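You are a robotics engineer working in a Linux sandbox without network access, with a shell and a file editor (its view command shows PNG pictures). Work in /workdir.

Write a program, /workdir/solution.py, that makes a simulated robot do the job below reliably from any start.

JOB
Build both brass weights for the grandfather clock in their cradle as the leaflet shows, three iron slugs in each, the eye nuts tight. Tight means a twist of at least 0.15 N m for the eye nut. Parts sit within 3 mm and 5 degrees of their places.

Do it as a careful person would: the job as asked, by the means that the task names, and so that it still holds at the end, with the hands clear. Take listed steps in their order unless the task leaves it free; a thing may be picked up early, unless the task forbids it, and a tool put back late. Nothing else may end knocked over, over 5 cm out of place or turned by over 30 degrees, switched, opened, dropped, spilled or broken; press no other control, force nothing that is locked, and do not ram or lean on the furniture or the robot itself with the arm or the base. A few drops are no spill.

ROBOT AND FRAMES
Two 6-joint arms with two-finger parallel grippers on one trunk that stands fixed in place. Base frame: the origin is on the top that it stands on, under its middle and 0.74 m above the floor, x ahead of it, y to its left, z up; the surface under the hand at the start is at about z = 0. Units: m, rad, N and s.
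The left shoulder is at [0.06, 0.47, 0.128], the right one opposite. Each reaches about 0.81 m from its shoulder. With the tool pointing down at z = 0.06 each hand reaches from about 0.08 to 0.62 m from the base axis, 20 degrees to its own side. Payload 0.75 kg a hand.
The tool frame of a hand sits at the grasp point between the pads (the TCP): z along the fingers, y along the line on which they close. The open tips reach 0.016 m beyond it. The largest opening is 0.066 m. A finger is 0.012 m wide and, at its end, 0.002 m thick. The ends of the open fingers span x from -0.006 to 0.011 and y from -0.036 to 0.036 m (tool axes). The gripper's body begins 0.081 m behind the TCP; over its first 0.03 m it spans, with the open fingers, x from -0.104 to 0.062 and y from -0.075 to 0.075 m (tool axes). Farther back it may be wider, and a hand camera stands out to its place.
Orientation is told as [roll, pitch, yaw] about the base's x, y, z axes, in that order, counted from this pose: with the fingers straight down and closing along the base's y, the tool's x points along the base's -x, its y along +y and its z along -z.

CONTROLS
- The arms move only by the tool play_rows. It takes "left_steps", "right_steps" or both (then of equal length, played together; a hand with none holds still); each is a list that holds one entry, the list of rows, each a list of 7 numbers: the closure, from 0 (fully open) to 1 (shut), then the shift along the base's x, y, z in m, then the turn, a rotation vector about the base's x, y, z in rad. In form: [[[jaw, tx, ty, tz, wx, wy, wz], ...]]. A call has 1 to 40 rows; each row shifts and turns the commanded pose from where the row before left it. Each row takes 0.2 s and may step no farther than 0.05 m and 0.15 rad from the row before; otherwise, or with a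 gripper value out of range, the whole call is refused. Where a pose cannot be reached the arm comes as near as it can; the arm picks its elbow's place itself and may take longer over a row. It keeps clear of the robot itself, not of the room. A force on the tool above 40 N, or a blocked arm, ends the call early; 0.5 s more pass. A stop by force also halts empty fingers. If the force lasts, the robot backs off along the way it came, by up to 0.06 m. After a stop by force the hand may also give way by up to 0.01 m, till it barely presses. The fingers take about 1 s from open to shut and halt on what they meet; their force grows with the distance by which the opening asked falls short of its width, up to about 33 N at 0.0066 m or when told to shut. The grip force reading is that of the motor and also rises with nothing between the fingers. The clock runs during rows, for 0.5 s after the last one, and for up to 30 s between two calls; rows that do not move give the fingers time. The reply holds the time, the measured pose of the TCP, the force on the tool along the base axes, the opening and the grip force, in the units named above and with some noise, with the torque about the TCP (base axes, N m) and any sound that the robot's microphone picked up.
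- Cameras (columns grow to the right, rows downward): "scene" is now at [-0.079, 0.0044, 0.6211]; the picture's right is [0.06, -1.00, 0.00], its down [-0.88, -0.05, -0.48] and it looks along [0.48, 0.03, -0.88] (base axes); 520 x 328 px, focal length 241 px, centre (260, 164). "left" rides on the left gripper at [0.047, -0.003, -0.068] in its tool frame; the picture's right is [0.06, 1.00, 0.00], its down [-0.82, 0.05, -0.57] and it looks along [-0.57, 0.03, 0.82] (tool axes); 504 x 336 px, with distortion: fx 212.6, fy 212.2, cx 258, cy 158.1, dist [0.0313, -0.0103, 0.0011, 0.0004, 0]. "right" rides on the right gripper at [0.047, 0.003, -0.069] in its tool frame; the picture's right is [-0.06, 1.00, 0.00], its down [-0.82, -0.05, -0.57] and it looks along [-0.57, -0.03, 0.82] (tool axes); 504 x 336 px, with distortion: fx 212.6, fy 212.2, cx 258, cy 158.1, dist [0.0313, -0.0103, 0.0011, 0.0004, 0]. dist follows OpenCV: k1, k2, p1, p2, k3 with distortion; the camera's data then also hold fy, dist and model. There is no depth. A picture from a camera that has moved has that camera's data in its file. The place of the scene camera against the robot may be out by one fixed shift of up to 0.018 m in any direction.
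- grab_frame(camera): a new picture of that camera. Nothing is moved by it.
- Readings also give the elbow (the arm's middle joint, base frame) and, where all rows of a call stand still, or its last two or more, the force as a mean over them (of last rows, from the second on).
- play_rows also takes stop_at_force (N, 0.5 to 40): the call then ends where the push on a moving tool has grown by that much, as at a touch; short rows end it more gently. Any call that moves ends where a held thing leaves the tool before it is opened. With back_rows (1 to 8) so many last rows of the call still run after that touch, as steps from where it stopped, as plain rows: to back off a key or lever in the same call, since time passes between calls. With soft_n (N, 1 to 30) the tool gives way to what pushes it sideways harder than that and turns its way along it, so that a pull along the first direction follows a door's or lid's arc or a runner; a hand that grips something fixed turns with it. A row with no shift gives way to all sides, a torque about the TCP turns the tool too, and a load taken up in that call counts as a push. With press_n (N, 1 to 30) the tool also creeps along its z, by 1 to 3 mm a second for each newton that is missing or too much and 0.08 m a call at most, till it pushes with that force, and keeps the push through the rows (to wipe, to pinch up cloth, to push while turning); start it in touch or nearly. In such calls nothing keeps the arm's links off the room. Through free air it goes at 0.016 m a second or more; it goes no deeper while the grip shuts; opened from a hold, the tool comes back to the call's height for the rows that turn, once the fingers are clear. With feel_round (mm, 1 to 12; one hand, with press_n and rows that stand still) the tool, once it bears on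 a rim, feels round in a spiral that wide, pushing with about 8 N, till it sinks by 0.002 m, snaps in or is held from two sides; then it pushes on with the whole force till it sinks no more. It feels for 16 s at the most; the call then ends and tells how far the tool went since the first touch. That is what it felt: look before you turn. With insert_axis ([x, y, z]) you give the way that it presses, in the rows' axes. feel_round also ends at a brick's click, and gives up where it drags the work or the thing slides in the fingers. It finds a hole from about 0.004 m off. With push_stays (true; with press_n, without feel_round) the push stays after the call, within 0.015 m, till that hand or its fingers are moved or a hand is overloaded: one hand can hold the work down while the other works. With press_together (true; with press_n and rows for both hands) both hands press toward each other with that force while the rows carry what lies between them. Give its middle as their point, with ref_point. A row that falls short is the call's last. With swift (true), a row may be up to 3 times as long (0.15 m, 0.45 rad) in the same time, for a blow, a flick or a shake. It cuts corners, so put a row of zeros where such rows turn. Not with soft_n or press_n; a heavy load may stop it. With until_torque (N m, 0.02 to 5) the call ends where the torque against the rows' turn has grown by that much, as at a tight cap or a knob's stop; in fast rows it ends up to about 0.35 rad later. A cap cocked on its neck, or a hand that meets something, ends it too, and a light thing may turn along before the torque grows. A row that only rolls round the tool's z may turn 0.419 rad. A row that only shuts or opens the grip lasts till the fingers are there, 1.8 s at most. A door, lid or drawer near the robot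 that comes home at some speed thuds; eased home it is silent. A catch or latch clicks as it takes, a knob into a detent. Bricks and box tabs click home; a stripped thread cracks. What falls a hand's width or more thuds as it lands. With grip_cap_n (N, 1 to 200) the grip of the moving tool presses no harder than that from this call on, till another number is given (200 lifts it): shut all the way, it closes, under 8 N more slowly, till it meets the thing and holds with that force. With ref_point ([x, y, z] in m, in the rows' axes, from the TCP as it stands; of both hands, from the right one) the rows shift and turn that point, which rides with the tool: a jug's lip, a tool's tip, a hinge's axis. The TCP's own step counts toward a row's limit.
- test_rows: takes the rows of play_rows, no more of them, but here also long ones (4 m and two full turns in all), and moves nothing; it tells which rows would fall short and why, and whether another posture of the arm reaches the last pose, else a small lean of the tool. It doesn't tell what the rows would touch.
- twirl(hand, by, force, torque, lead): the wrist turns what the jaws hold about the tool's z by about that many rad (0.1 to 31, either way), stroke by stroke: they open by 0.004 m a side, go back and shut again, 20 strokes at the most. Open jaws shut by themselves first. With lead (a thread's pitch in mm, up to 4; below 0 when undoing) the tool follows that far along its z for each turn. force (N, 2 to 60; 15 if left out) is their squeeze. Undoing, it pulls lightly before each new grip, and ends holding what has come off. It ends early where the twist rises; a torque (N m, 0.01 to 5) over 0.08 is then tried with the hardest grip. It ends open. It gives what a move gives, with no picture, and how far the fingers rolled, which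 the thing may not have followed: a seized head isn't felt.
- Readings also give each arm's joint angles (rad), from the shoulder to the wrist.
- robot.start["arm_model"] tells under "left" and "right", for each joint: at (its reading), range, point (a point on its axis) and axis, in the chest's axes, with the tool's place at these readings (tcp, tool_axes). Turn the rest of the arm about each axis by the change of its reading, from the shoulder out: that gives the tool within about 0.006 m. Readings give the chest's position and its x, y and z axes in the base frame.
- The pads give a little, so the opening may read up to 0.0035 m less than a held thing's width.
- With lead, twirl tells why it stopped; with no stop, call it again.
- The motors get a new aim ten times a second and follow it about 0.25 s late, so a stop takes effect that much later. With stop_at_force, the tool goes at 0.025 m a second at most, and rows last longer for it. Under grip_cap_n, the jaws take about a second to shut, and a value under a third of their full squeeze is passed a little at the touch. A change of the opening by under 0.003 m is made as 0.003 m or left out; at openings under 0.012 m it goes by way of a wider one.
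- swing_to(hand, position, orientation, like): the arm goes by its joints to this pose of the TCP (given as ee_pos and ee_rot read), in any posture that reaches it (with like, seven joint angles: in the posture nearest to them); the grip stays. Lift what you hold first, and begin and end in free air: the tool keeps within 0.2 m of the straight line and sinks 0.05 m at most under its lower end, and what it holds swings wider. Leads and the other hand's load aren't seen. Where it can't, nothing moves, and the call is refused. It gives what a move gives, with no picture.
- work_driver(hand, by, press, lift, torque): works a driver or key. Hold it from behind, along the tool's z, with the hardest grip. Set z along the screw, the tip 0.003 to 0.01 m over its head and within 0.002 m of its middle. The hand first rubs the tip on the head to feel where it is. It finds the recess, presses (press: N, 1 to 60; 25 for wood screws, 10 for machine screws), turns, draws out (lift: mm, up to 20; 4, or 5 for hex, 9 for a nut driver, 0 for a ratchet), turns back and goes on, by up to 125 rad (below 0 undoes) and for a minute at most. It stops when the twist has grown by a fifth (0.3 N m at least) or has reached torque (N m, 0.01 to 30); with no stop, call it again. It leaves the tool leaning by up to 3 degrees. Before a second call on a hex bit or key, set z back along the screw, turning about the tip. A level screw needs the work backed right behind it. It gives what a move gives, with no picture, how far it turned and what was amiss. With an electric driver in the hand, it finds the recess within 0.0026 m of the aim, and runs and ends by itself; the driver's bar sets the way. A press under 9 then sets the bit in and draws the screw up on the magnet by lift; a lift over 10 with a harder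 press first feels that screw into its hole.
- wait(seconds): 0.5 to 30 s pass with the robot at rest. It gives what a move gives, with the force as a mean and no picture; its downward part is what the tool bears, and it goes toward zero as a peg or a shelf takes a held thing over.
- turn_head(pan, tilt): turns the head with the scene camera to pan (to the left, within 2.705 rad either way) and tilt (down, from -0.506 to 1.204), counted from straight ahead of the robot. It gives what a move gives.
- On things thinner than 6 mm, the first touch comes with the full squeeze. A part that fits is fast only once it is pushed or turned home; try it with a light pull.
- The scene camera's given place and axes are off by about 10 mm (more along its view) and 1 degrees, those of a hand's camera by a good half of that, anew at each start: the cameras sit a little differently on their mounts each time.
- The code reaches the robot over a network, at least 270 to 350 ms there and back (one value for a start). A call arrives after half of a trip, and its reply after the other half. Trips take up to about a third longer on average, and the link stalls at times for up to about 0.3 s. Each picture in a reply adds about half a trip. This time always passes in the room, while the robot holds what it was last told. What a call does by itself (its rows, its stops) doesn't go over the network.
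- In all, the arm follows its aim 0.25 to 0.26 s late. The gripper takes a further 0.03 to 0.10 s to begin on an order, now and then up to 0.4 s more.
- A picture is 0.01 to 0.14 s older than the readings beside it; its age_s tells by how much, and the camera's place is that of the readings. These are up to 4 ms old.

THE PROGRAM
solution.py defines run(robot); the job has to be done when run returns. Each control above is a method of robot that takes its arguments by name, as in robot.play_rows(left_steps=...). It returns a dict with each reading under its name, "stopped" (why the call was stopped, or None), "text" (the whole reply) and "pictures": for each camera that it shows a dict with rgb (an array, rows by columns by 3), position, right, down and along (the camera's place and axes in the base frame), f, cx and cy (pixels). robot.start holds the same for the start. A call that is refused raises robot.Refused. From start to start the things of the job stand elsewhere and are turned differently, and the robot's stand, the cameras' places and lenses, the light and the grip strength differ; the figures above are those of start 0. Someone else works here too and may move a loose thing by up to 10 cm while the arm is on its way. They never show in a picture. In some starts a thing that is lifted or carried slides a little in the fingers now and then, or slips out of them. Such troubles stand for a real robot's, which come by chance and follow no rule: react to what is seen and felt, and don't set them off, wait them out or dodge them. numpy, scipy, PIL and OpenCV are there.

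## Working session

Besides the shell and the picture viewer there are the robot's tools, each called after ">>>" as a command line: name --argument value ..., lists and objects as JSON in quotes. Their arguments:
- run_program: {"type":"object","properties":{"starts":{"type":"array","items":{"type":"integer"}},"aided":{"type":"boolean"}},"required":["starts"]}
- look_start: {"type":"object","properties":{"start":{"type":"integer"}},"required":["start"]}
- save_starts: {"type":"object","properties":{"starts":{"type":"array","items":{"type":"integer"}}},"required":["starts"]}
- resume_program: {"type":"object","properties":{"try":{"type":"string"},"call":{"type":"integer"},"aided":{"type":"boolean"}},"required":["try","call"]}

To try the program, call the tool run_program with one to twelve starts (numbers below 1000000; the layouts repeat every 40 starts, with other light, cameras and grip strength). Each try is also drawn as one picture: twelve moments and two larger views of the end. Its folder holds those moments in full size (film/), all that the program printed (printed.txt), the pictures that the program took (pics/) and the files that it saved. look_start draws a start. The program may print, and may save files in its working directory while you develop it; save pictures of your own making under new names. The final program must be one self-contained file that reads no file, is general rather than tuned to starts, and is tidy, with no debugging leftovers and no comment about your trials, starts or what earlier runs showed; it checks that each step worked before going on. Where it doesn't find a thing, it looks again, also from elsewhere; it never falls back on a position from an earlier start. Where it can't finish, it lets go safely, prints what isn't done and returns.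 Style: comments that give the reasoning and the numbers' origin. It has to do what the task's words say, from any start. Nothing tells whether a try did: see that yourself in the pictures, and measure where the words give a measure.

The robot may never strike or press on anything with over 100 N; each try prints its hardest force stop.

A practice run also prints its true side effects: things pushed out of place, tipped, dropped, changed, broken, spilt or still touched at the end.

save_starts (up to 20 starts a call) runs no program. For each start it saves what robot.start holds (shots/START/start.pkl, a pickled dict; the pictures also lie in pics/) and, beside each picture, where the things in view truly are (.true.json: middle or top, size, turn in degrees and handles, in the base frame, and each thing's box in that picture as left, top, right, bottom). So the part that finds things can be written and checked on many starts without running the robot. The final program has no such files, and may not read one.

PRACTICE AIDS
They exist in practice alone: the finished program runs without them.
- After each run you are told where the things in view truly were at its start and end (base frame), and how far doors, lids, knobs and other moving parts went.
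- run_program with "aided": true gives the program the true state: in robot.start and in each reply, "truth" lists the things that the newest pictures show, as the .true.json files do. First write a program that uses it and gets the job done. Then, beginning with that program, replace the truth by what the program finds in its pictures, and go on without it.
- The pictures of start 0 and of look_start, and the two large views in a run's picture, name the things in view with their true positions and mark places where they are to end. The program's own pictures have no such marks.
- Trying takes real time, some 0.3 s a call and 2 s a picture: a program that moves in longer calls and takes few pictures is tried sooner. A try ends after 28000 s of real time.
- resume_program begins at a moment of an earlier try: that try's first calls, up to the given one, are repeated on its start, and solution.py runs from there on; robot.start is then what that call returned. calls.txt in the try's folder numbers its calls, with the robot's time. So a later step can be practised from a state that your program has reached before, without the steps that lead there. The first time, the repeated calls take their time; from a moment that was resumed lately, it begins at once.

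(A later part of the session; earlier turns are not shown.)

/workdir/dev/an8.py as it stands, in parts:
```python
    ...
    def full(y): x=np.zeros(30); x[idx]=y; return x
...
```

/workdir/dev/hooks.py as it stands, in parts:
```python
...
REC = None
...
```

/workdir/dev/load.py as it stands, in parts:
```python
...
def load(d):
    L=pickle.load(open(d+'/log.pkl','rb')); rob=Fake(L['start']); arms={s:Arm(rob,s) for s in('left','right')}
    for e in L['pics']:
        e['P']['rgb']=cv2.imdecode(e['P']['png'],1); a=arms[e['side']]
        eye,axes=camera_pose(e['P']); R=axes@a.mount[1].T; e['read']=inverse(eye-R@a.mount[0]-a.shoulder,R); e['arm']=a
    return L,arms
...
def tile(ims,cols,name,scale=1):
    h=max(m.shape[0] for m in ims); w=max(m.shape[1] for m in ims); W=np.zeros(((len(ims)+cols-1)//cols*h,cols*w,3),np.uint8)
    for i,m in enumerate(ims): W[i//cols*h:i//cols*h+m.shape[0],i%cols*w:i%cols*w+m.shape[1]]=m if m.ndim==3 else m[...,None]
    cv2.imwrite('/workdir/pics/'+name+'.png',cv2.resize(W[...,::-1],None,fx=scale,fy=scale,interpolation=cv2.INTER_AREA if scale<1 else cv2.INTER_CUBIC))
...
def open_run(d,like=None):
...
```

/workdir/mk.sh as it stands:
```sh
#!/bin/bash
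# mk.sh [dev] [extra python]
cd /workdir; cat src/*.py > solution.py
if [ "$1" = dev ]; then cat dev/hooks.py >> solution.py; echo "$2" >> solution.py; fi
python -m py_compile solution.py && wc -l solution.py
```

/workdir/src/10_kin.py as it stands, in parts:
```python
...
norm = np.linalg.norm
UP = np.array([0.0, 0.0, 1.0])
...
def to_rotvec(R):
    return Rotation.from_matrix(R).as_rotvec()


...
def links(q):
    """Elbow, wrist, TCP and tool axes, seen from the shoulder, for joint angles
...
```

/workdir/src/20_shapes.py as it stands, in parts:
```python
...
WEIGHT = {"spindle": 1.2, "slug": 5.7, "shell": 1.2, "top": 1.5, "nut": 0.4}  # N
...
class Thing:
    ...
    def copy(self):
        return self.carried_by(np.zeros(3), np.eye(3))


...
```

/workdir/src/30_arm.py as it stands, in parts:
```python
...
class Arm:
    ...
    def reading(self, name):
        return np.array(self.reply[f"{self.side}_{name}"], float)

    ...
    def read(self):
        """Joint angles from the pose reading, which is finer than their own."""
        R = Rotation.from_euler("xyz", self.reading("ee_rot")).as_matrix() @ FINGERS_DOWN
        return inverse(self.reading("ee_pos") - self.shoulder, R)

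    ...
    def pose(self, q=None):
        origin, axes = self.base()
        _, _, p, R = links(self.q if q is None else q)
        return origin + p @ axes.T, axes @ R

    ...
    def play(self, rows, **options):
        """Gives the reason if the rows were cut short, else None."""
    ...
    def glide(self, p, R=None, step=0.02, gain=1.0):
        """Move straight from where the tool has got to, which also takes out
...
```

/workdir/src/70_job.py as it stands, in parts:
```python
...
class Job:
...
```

View /workdir/pics/dbg.png

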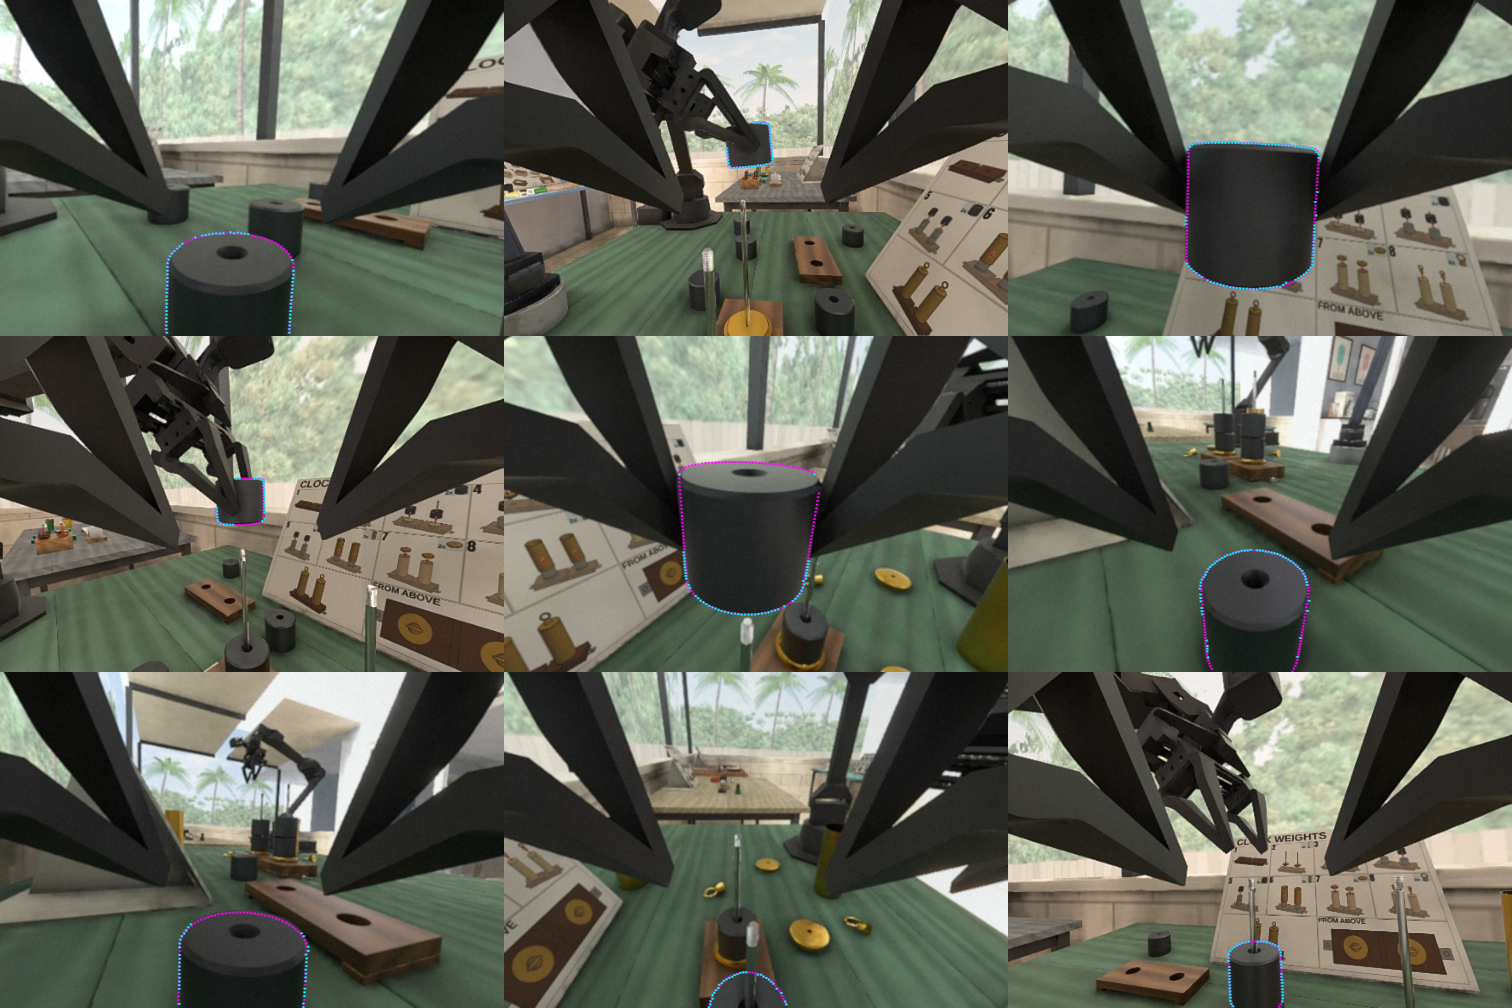

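View /workdir/pics/dbg2.png

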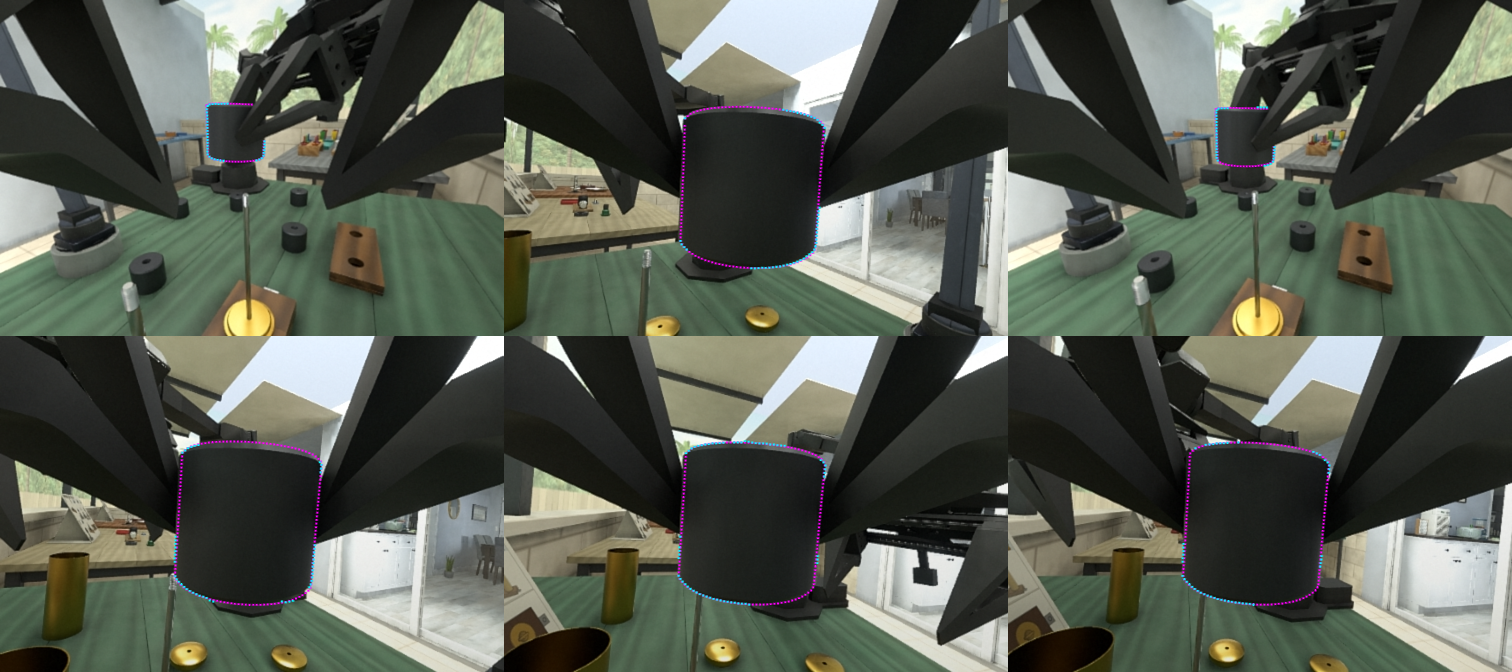

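```bash
cd /workdir; cat > dev/ev_moves.py <<'E'
exec(open('dev/load.py').read())
L=open_run(sys.argv[1]); lo,hi=int(sys.argv[2]),int(sys.argv[3]); prev={}
for n,side,cmd,goal,q,held,jaw,op,ft in L['moves']:
    a=L['arms'][side]; read=q-a.errors[:6]
    if lo<=n<=hi:
        print(n,side[0],held,'p',(a.pose(q)[0]*1000).round(1),'dq',((q-prev.get(side,q))*1000).round(1),'cmd-read',((cmd-read)*1000).round(1),'F',ft[:3].round(1))
    prev[side]=q
E
OMP_NUM_THREADS=1 python dev/ev_moves.py 027_start81 202 256 | grep ' l '
```

```text
203 l slug p [ 331.6 -129.6  247.3] dq [ -886.4   280.1 -1111.   1435.7  -459.2 -3377. ] cmd-read [ -0.9 -36.1   2.1  22.2 -25.9 -11.3] F [-3.2 13.9 -8.9]
207 l slug p [ 324.3 -132.6  213.2] dq [  0.3  -8.9 104.4 -29.1 -64.7 -49.1] cmd-read [  1.9 -68.2  10.7  17.7 -20.8 -15.9] F [  4.8 -17.3  -2.8]
208 l slug p [ 323.2 -131.1  212.2] dq [ -0.6 -20.3  43.5  11.  -28.4 -35.1] cmd-read [  4.  -65.    1.5  19.  -13.3  -7.6] F [  4.3 -17.7  -3.6]
209 l slug p [ 325.2 -129.7  213. ] dq [ 4.2 -4.1  4.7 -1.6 -2.9  1.3] cmd-read [  1.9 -63.7   2.9  24.5 -13.5 -13. ] F [  3.9 -16.3  -2.8]
210 l slug p [ 324.7 -128.8  210.5] dq [ 0.1 -5.5 17.   1.7 -8.4 -4.8] cmd-read [  0.4 -58.6  -4.1  29.8 -11.5 -17.9] F [  4.1 -17.8  -3.1]
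211 l slug p [ 325.8 -128.9  208.6] dq [  0.7  -2.1  14.   12.4 -13.6 -17.7] cmd-read [ -1.8 -51.  -13.   25.6  -3.1 -11.1] F [  3.6 -15.4  -3.3]
212 l slug p [ 326.  -128.5  208.8] dq [-0.3  0.4 -1.   2.1  3.1 -3.6] cmd-read [ -3.5 -44.4 -11.4  26.1  -6.  -10.6] F [ 1.1 -3.4 -5.5]
213 l slug p [ 325.6 -128.7  206.7] dq [ 0.4 -2.4 10.5 -0.3 -9.2 -2.5] cmd-read [ -5.6 -36.5 -20.9  27.6   1.6  -9. ] F [ 3.5 -9.7 -3.1]
214 l slug p [ 326.5 -127.7  207.7] dq [-0.8 -0.8  1.2 11.6  3.3 -2.8] cmd-read [ -6.7 -28.8 -24.   18.8  -0.8  -8.7] F [-0.2  2.4 -5.7]
215 l slug p [ 326.1 -127.3  210. ] dq [ -1.5   1.6 -11.   -1.8  12.5  -0.7] cmd-read [ -6.5 -23.7 -19.4  15.3 -12.8  -7.1] F [-3.6 12.5 -7.6]
216 l slug p [ 325.8 -126.9  219.1] dq [ -0.5   0.5 -31.6 -12.7  25.   14.8] cmd-read [ -6.  -21.5 -23.2  13.6 -11.6   5.5] F [-4.3 13.7 -7.7]
217 l slug p [ 325.4 -127.3  238. ] dq [  0.    3.  -66.6 -24.4  40.9  49. ] cmd-read [ -6.2 -15.  -37.8  13.3  -1.5   7.2] F [-3.  14.6 -9.5]
219 l slug p [ 329.6 -128.7  247.1] dq [ -1.1   9.9 -30.7  30.6   5.3  24.1] cmd-read [  0.4 -21.8 -22.   17.2  -8.7   2.7] F [-4.4 14.4 -8.9]
223 l slug p [ 326.7 -129.7  223.2] dq [  0.9   5.7  50.7 -15.4 -24.2 -28.7] cmd-read [ -2.5 -36.5  -3.   15.1 -13.9  -3.7] F [ 1.1 -4.3 -2.4]
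224 l slug p [ 325.7 -130.2  217.2] dq [  0.8  -1.1  17.2  -6.2 -12.3   1.8] cmd-read [ -5.  -48.6  -6.   20.6  -9.6 -12.8] F [  3.6 -12.   -2.8]
225 l slug p [ 325.  -130.   210.2] dq [ -0.8  -2.1  25.9   6.9 -15.6 -24.5] cmd-read [ -6.4 -57.1 -13.2  24.3  -4.7  -8.1] F [  4.8 -16.8  -3.3]
226 l slug p [ 325.4 -129.8  211.6] dq [-0.4 -1.7  1.   6.2 -1.1 -7.2] cmd-read [ -7.5 -64.2   4.7  30.1 -16.4 -16.9] F [  5.5 -16.4  -2.1]
227 l slug p [ 325.  -129.   211.4] dq [ -0.4  -9.   19.2   7.4 -12.2  -6.7] cmd-read [ -8.3 -62.2  -0.   28.5 -13.8 -18.5] F [  5.  -16.2  -4.3]
228 l slug p [ 324.3 -129.5  210.1] dq [-2.3  1.   3.9  6.1 -2.4 -8.3] cmd-read [ -6.8 -64.1   6.3  26.6 -18.9 -20.2] F [  5.2 -16.2  -2.8]
229 l slug p [ 324.3 -129.2  209.1] dq [ 0.6 -2.   6.5 -0.2 -4.3 -9.9] cmd-read [ -6.5 -63.6  10.4  28.7 -22.7 -17.6] F [  3.  -12.5  -3.5]
230 l slug p [ 324.4 -129.5  206.5] dq [ 0.1 -0.4 10.3  5.3 -9.5 -7. ] cmd-read [ -6.1 -63.6   9.   26.  -20.4 -13.5] F [  5.9 -13.9  -2.4]
231 l slug p [ 324.  -129.6  204.8] dq [-0.3 -1.   7.5  2.2 -5.5 -4.1] cmd-read [ -5.4 -62.8   9.5  25.6 -20.1 -12.4] F [  4.7 -14.8  -4.2]
232 l slug p [ 323.7 -128.6  182.1] dq [  0.4  -3.6  82.8  37.5 -60.8 -58.2] cmd-read [ -5.  -53.6 -12.4  16.5  -4.2  -4.1] F [ 3.2 -8.5 -6.3]
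233 l slug p [ 323.7 -127.9  168.7] dq [ -0.6   2.7  42.   29.9 -31.1 -50.5] cmd-read [ -3.8 -35.8 -12.3  15.2  -8.4  -4.9] F [ 3.1 -7.9 -3.3]
234 l slug p [ 322.6 -128.5  158.1] dq [  1.7  -1.6  38.9  14.5 -40.4 -30.6] cmd-read [ -4.2 -13.9 -18.6  25.9   0.  -17.1] F [-0.2 -1.3 -2. ]
235 l slug p [ 323.1 -127.1  163.8] dq [  0.5   0.  -24.5 -21.6  29.8  32.6] cmd-read [ -4.9 -22.1 -32.4  22.1   0.9 -10.1] F [-2.6  9.3 -8. ]
236 l slug p [ 323.2 -128.   235.6] dq [  -1.5   -3.9 -229.5 -101.5  168.6  179. ] cmd-read [ -4.  -25.4 -39.1  12.9   3.5   5. ] F [-2.5  7.3 -9.2]
238 l slug p [ 328.5 -128.6  246.7] dq [  0.1   9.7 -35.8  32.   10.9  22.7] cmd-read [  0.9 -18.  -29.3  24.3  -3.1  -1.7] F [-4.  13.8 -9.6]
242 l slug p [ 325.7 -129.3  229.9] dq [  0.1  13.2  12.5 -24.6   4.5 -12.2] cmd-read [  1.7 -21.5  -5.8  13.6 -14.   -8.5] F [-1.  -0.5 -2.9]
243 l slug p [ 324.4 -130.3  224.5] dq [  1.   -2.1  17.6  -8.2 -15.4  -4.2] cmd-read [  1.5 -21.5 -11.9  16.2  -7.4 -10.8] F [ 0.7 -1.5 -2.3]
244 l slug p [ 324.5 -130.7  212.4] dq [  0.    1.9  35.   11.8 -23.6 -32.4] cmd-read [  1.5 -29.2 -13.2  17.   -5.2  -4.3] F [ 0.8 -5.4 -2.3]
245 l slug p [ 324.7 -130.2  207.7] dq [ 0.2  2.3  9.1  2.8 -2.5 -4.2] cmd-read [  1.2 -38.5  -6.   20.5 -12.6  -9.6] F [ 1.9 -8.5 -2.2]
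246 l slug p [ 324.7 -130.5  201.8] dq [  0.8   0.   18.2   3.3 -14.8  -7.9] cmd-read [  0.3 -47.   -3.3  25.6 -13.4 -16.1] F [  3.4 -10.3  -3.2]
247 l slug p [ 325.  -130.3  179.8] dq [  1.4  -0.4  73.9  29.7 -58.  -60.6] cmd-read [ -1.8 -51.6  -0.5  32.7 -12.4 -20.3] F [  2.5 -10.8  -4. ]
248 l slug p [ 325.6 -127.5  157.2] dq [  0.4   0.5  76.1  45.5 -51.2 -68. ] cmd-read [ -3.7 -44.7 -14.2  27.4 -10.1 -15.1] F [-0.3  1.1 -7.5]
249 l slug p [ 326.4 -129.6  151.5] dq [  0.1   0.4  29.4  35.8 -39.9 -57.4] cmd-read [ -5.5 -23.9  -1.6  28.4 -12.8 -15.9] F [ 0.4 -1.3 -1.4]
250 l slug p [ 326.1 -129.2  131.6] dq [ -0.6  15.3  39.4  36.  -33.8 -45.1] cmd-read [ -6.7 -19.2 -11.9  14.9  -4.   -4.3] F [-0.1  0.8 -1.5]
251 l slug p [ 325.2 -129.1  112.3] dq [ -1.2  19.8  27.   27.6 -26.  -47.2] cmd-read [ -6.8 -16.2 -15.7  10.   -1.3   4.2] F [ 1.1 -0.7 -1.6]
252 l slug p [ 324.8 -129.4   91.9] dq [  0.1  26.7  16.7  22.5 -22.7 -33.2] cmd-read [ -7.2 -17.7 -12.   15.9  -3.5  -4.4] F [ 0.8 -0.2 -2.6]
253 l slug p [ 324.5 -129.3   72.4] dq [  0.4  22.8  25.9  40.6 -32.4 -52.8] cmd-read [ -7.9 -14.2 -16.6  14.1   1.1  -6.5] F [ 0.8 -1.4 -1.7]
254 l slug p [ 324.6 -129.1   62.2] dq [ -0.5  15.6   6.6  20.4  -9.5 -30.9] cmd-read [ -8.1 -16.1 -19.    9.4   2.2   0.5] F [ 0.2  1.4 -1.8]
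255 l slug p [ 324.5 -129.    60.1] dq [-0.4  3.9 -1.3 -0.7  1.3  2. ] cmd-read [ -8.  -15.2 -17.7  14.2  -2.1  -7.1] F [-0.7  9.6 -1.8]
256 l None p [ 324.9 -130.2   61.8] dq [-0.   0.5 -4.2  3.4 -1.1  0.7] cmd-read [ -7.9 -15.7 -13.5  10.8  -1.   -7.8] F [-1.4  6.8 -0.1]
```

```bash
cd /workdir; grep -v "locate\|CHECK\|errs\|in_place" runs/027_start87/diag.txt | cut -c1-330 | tail -32; OMP_NUM_THREADS=1 python dev/ev_moves.py 027_start87 280 292
```

```text
220 456 RECOVER
221 458 SEARCH
239 508 PICK right slug[261.6, -119.5, 23.9] 
248 527    lower right left -1.1 err [-1.3, -0.3, -1.1] calls 4 24.0:-0.7,1.1/1 3.9:-1.0,0.0/1 1.7:-1.0,-0.2/1 -1.1:-1.3,-0.3/1
250 531 PUT_ON right 0
255 545    measure slug [390.2, -184.2, 221.9] sup 102 0.68 pics [68, 69] err [-0.1, -3.8, 0.8] tilt 3.7/176 yaw -29.1/-32.0
255 545    in hand moved [1.3, 1.2, -0.1] [-0.5  0.3 -0.3] refs [[-0.0, -0.0, 0.1], [0.3, 0.4, -0.1]]
270 569    lower right left 0.5 err [0.3, -0.0, 0.5] calls 14 154.3:-0.8,-0.6/-2 152.2:-0.9,-0.7/-1 150.2:-0.0,0.7/-1 147.4:0.2,0.9/-1 144.1:-0.3,-0.6/-2 124.1:0.3,-0.1/-2 104.5:0.7,-1.2/-2 84.1:-0.0,-0.9/-3 64.4:-0.6,-0.5/-3 43.0:-0.2,-0.2/-5 23.9:-0.2,-1.0/-4 2.4:-0.0,-0.3/-6 0.6:0.1,-0.0/-5 0.5:0.3,-0.0/-4
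270 569    release slug finger tilt 51 open 0.0475 q [ 1.09  0.35  1.95 -1.08  1.07  2.13]
274 573 PICK right slug[381.1, 131.1, 0.0] 
282 592    lower right left 0.4 err [0.8, -0.4, 0.4] calls 2 20.9:1.1,1.6/3 0.4:0.8,-0.4/-0
284 596 PUT_ON right 1
285 597 STOP stopped in row 4 (right hand): the force on the tool passed its limit at 40 N (the readings are from after the stop); the commanded pose is now the me
286 598 TROUBLE the right arm was stopped: stopped in row 4 (right hand): the force on the tool passed its limit at 40 N (the readings are from after the stop); the commanded pose is now the measured one
286 598 RECOVER
286 598 PUT_ON right 1
287 600 STOP stopped in row 5 (right hand): the force on the tool passed its limit at 40 N (the readings are from after the stop); the commanded pose is now the me
288 601 TROUBLE the right arm was stopped: stopped in row 5 (right hand): the force on the tool passed its limit at 40 N (the readings are from after the stop); the commanded pose is now the measured one
288 601 RECOVER
288 601 PUT_ON right 1
289 603 STOP stopped in row 6 (right hand): the force on the tool passed its limit at 40 N (the readings are from after the stop); the commanded pose is now the me
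290 604 TROUBLE the right arm was stopped: stopped in row 6 (right hand): the force on the tool passed its limit at 40 N (the readings are from after the stop); the commanded pose is now the measured one
290 604 RECOVER
290 604 PUT_ON right 1
294 614    measure slug [394.3, -61.0, 211.6] sup 107 0.70 pics [74, 75] err [1.3, -3.1, 0.7] tilt 17.6/18 yaw -22.2/-126.0
294 614    in hand moved [-1.0, 0.6, -4.1] [ -0.5 -16.7   0.7] refs [[-0.2, -0.0, 0.0], [0.4, 0.3, -0.2]]
294 614 TROUBLE the slug has slid too far in the fingers
294 614 RECOVER
296 620 RECOVER
296 620 SET_ASIDE right
306 638    lower right left 2.2 err [0.7, -0.9, 2.3] calls 9 31.6:-0.2,2.4/-0 12.2:0.6,0.1/0 3.3:0.5,0.2/-0 2.5:1.1,1.0/1 2.4:1.0,1.1/4 2.3:1.0,1.1/6 2.3:1.0,1.2/9 2.2:1.1,1.3/11
306 638    release slug finger tilt 15 open 0.0479 q [ 1.03  0.22  2.03  0.2   0.66 -0.7 ]
280 r None p [379.9 129.8  65.3] dq [-1.7 13.3 -7.1  2.9 -1.  -2.5] cmd-read [ -4.  -10.5 -13.8   2.5  -8.1  -1.9] F [-4.7 -7.2  1. ]
281 r None p [380.5 131.5  48.6] dq [  0.2  11.7  38.1   2.1 -62.    2.5] cmd-read [-2.9 -9.6 -3.4  0.2 -4.6 -3.9] F [0.  2.6 3. ]
282 r None p [380.2 129.6  28.1] dq [ -0.1  19.3  27.7  -2.1 -35.2  -0.6] cmd-read [ -1.7 -14.8  -3.2   0.7  -6.3  -4.5] F [-0.2  0.5  0.4]
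283 r None p [380.3 129.7  26.6] dq [-0.2  0.9  3.7  0.7 -6.6 -1. ] cmd-read [ -1.4 -15.7  -6.9   0.    0.3  -3.6] F [1.6 6.  5. ]
284 r slug p [381. 130.  56.] dq [ -0.8  -5.9 -94.   -2.  118.1  -1.2] cmd-read [ -1.1 -72.9  -7.1   2.1 -20.1  -0.8] F [  0.1   0.1 -10.3]
286 r slug p [385.1 106.9  26.6] dq [-30.6   9.1  51.   35.2  37.  -70. ] cmd-read [-0.7 -9.7  6.1  1.3 -3.3 -1.3] F [3.7 6.1 8. ]
288 r slug p [385.9  92.6  24.3] dq [-11.5 -28.2  51.8  -2.7  15.7  16.2] cmd-read [-0.5 -4.5  6.7 -0.7  4.8  0.1] F [ 4.1  7.4 10.1]
290 r slug p [383.4  60.9  24.7] dq [  19.   -15.4   -0.8 -146.   162.7  310.8] cmd-read [ 0.4 -0.4 -0.3 -2.4  3.1 -0.5] F [-1.1 -3.4  6.8]
291 r slug p [389.2 -63.4 234.7] dq [ -31.9 -645.9  482.2 -290.8   -1.1  527.4] cmd-read [  9.2 -51.2  -6.5 -13.4  -5.2  -3. ] F [ 6.4  9.5 -2.9]
292 l None p [390.3 100.9 247.8] dq [-586.   838.8 -349.4 -774.1 -719.6 1228.3] cmd-read [ -9.9 -13.3  -8.7  -6.4 -17.5 -16.4] F [-5.4  3.1 -2.8]
```

```bash
cd /workdir; cat > dev/fric.py <<'E'
exec(open('dev/load.py').read())
D=[]
for k,d in enumerate(sys.argv[1:]):
    L=open_run(d); prev={}; first=min(L['checks'])
    for n,side,cmd,goal,q,held,jaw,op,ft in L['moves']:
        a=L['arms'][side]; 
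        if n>first and side in prev:
            read=q-a.errors[:6]
            D.append(dict(run=k,side=side,n=n,q=q,dq=q-prev[side][0],dc=cmd-prev[side][1],e=cmd-read,w=WEIGHT[held] if held else 0,ft=ft))
        prev[side]=q,cmd
pickle.dump(D,open('/tmp/fric.pkl','wb')); print(len(D))
def levers(q):
    el,wr,p,R=links(q+1e-6*np.eye(7,6))
    return np.array([(x[:6,2]-x[6,2])/1e-6 for x in (el,wr,p)])
ims=[]
for j in range(6):
  for slug in (0,1):
    m=np.full((330,500,3),255,np.uint8)
    for y in range(-80,41,10): cv2.line(m,(0,int(110-y*2.5)),(500,int(110-y*2.5)),(200,200,200) if y else (0,0,0),1)
    for x in D:
        if (x['w']>3)!=slug or abs(x['dq'][j])<0.003: continue
        lv=levers(x['q'])[2,j] if j not in(0,5) else -norm(links(x['q'])[2][:2])
        X=int(-lv*700+10) if j<3 or j==5 else int(250-lv*1100); Y=int(110-x['e'][j]*2500)
        big=abs(x['dq'][j])>0.15; mid=abs(x['dq'][j])>0.025
        c=(255,0,0) if x['dq'][j]>0 else (0,0,255)
        if big: cv2.drawMarker(m,(X,Y),c,cv2.MARKER_TILTED_CROSS,5)
        else: cv2.circle(m,(X,Y),3 if mid else 2,c,1 if mid else -1)
    cv2.putText(m,'q%d slug=%d'%(j+1,slug),(5,320),0,.6,(0,0,0),1); ims.append(m)
tile(ims[0::2][:3]+ims[1::2][:3]+ims[0::2][3:]+ims[1::2][3:],3,'dbg')
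E
OMP_NUM_THREADS=1 python dev/fric.py 027_start81 027_start83 027_start87 027_start90
```

```text
783
```

View /workdir/pics/dbg.png

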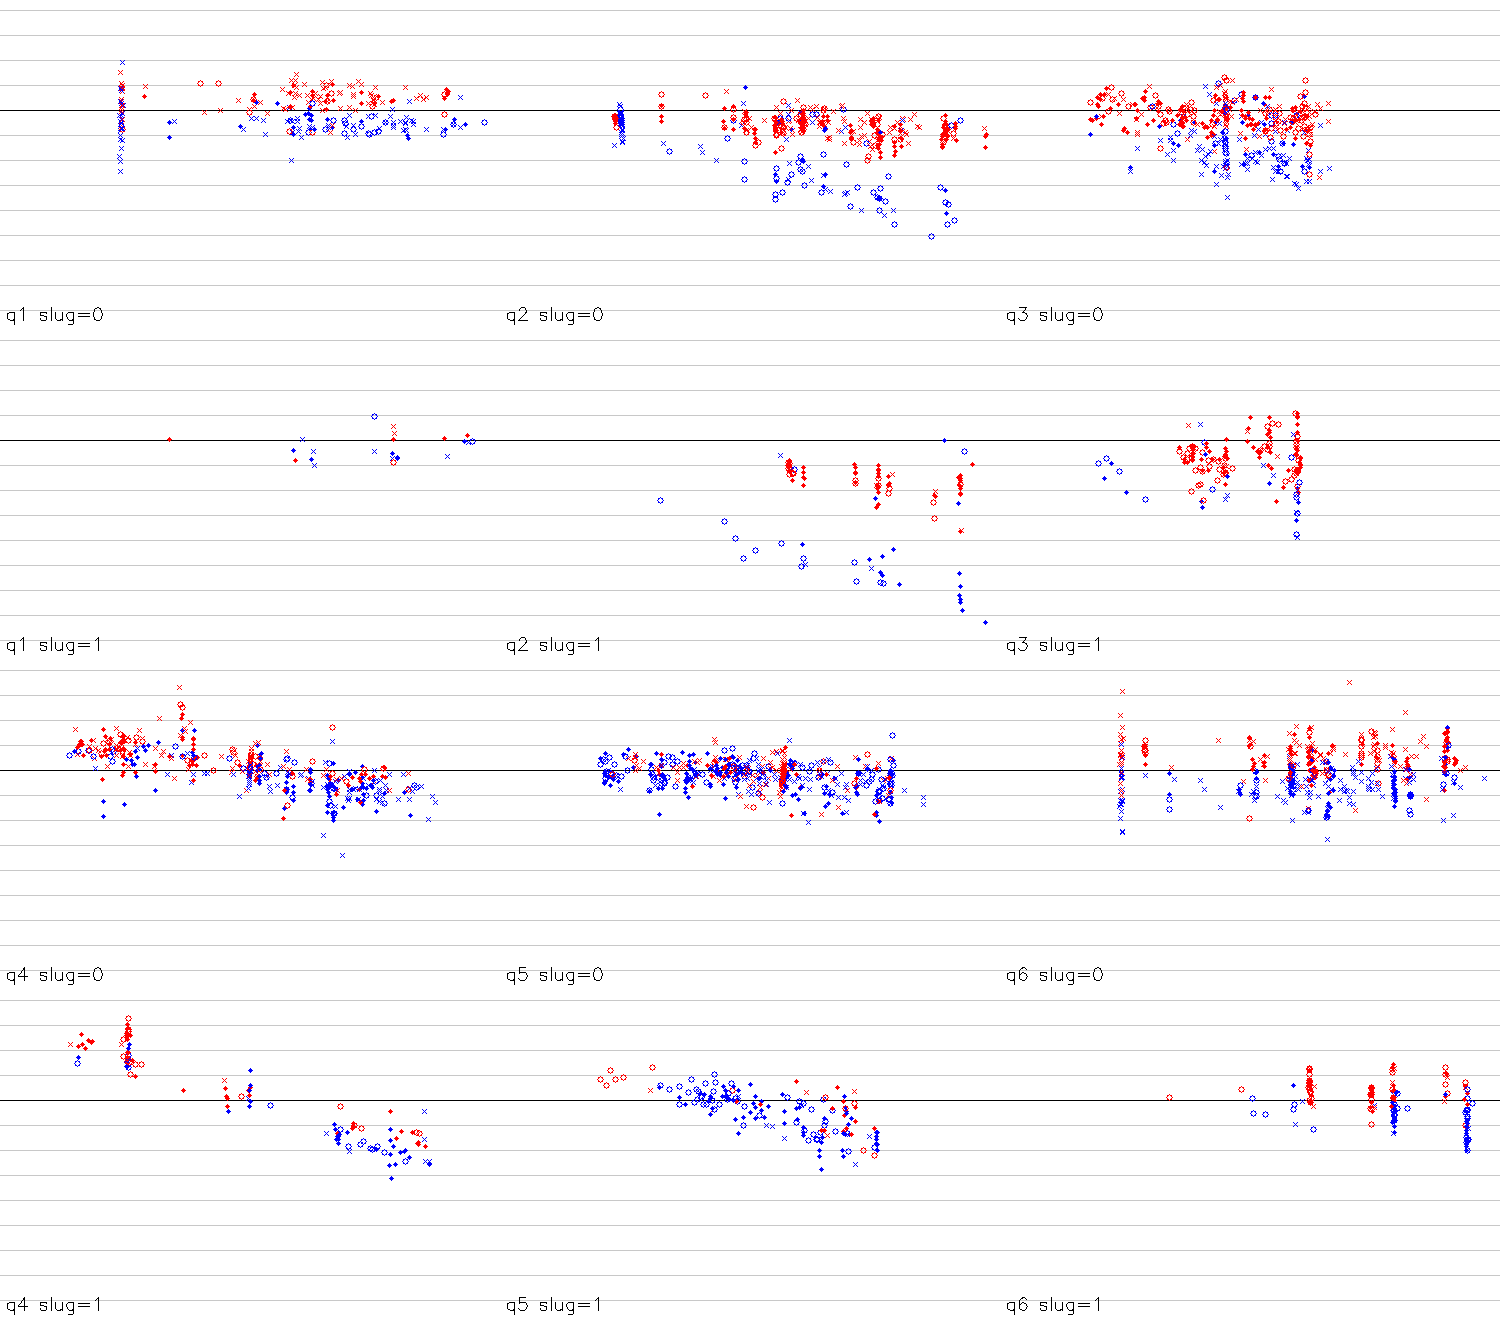

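```bash
cd /workdir; cat > dev/exp_step.py <<'E'
RESUME=('027_start81', 217)
def _build(job):
    a=job.arms[0]; a.glide(a.pose()[0]+0.05*UP); out=[]
    def step(dq,tag,nrows=1):
        c=a.command+dq; _,_,p,R=links(np.array([a.command,c])); a.command=c
        a.play([np.r_[p[1]-p[0],to_rotvec(R[1]@R[0].T)]/nrows]*nrows+[np.zeros(6)])
        out.append((tag,a.command.copy(),a.read,a.reading('joint angles'),a.reading('ft_force')))
    for i in range(6): step(np.zeros(6),'still')
    for j in (1,2,3,4,0):
        for s,n in ((1,12),(-1,20),(1,8)):
            for i in range(n): step(s*0.006*np.eye(6)[j],j)
    for j in (1,2):
        for s,n in ((-1,4),(1,4),(-1,4),(1,4)):
            for i in range(n): step(s*0.03*np.eye(6)[j],10+j,3)
    REC.extra['exp']=out
Job.build=_build
Job.finish=lambda j:None
E
./mk.sh dev "$(cat dev/exp_step.py)"
```

```text
1946 solution.py
```

>>> resume_program --try "027_start81" --call 217

```text
start 81: the program ran to its end; ended at 782 s after 239 calls; force stops 0; side effects: cw slug02 is still touched; picture: runs/028_start81/film.png
truly, at the start (base frame, m): weight spindle middle [0.113, 0.282, 0.087], turned -173.0 degrees; iron slug middle [0.26, 0.359, 0.021], turned 173.0 degrees; iron slug middle [0.548, 0.296, 0.021], turned 95.0 degrees; iron slug middle [0.293, 0.22, 0.021], turned 61.0 degrees; brass shell middle [0.131, -0.276, 0.069], turned 102.0 degrees; brass top middle [0.217, -0.16, 0.008], turned 166.0 degrees; weight spindle middle [0.451, -0.149, 0.087], turned -50.0 degrees; iron slug middle [0.249, 0.068, 0.021], turned 176.0 degrees; iron slug middle [0.196, 0.169, 0.021], turned 31.0 degrees; iron slug middle [0.439, 0.031, 0.021], turned 26.0 degrees; brass shell middle [0.528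, -0.335, 0.069], turned 134.0 degrees; brass top middle [0.237, -0.377, 0.008], turned 104.0 degrees; eye nut middle [0.364, -0.284, 0.006], turned 112.0 degrees; eye nut middle [0.129, -0.177, 0.006], turned 19.0 degrees; parts board middle [0.44, 0.21, 0.009], turned -90.0 degrees; leaflet middle [0.619, -0.057, 0.133], turned -90.0 degrees
truly, at the end (base frame, m): weight spindle middle [0.33, -0.01, 0.097], turned 0.0 degrees; iron slug middle [0.26, 0.359, 0.021], turned 173.0 degrees; iron slug middle [0.548, 0.296, 0.021], turned 95.0 degrees; iron slug middle [0.326, -0.13, 0.289], turned -176.0 degrees; brass shell middle [0.131, -0.276, 0.069], turned 102.0 degrees; brass top middle [0.217, -0.16, 0.008], turned 166.0 degrees; weight spindle middle [0.33, -0.13, 0.097], turned 0.0 degrees; iron slug middle [0.249, 0.068, 0.021], turned 176.0 degrees; iron slug middle [0.33, -0.011, 0.054], turned -1.0 degrees; iron slug middle [0.439, 0.031, 0.021], turned 26.0 degrees; brass shell middle [0.528, -0.335, 0.069], turned 134.0 degrees; brass top middle [0.237, -0.377, 0.008], turned 104.0 degrees; eye nut middle [0.364, -0.284, 0.006], turned 112.0 degrees; eye nut middle [0.129, -0.177, 0.006], turned 19.0 degrees; leaflet middle [0.619, -0.057, 0.133], turned -90.0 degrees
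Weight 1: not done: slug, slug, slug, shell, top, nut.
Weight 2: not done: slug, slug, shell, top, nut.
clock 782.3 calls 239 cpu 2
```

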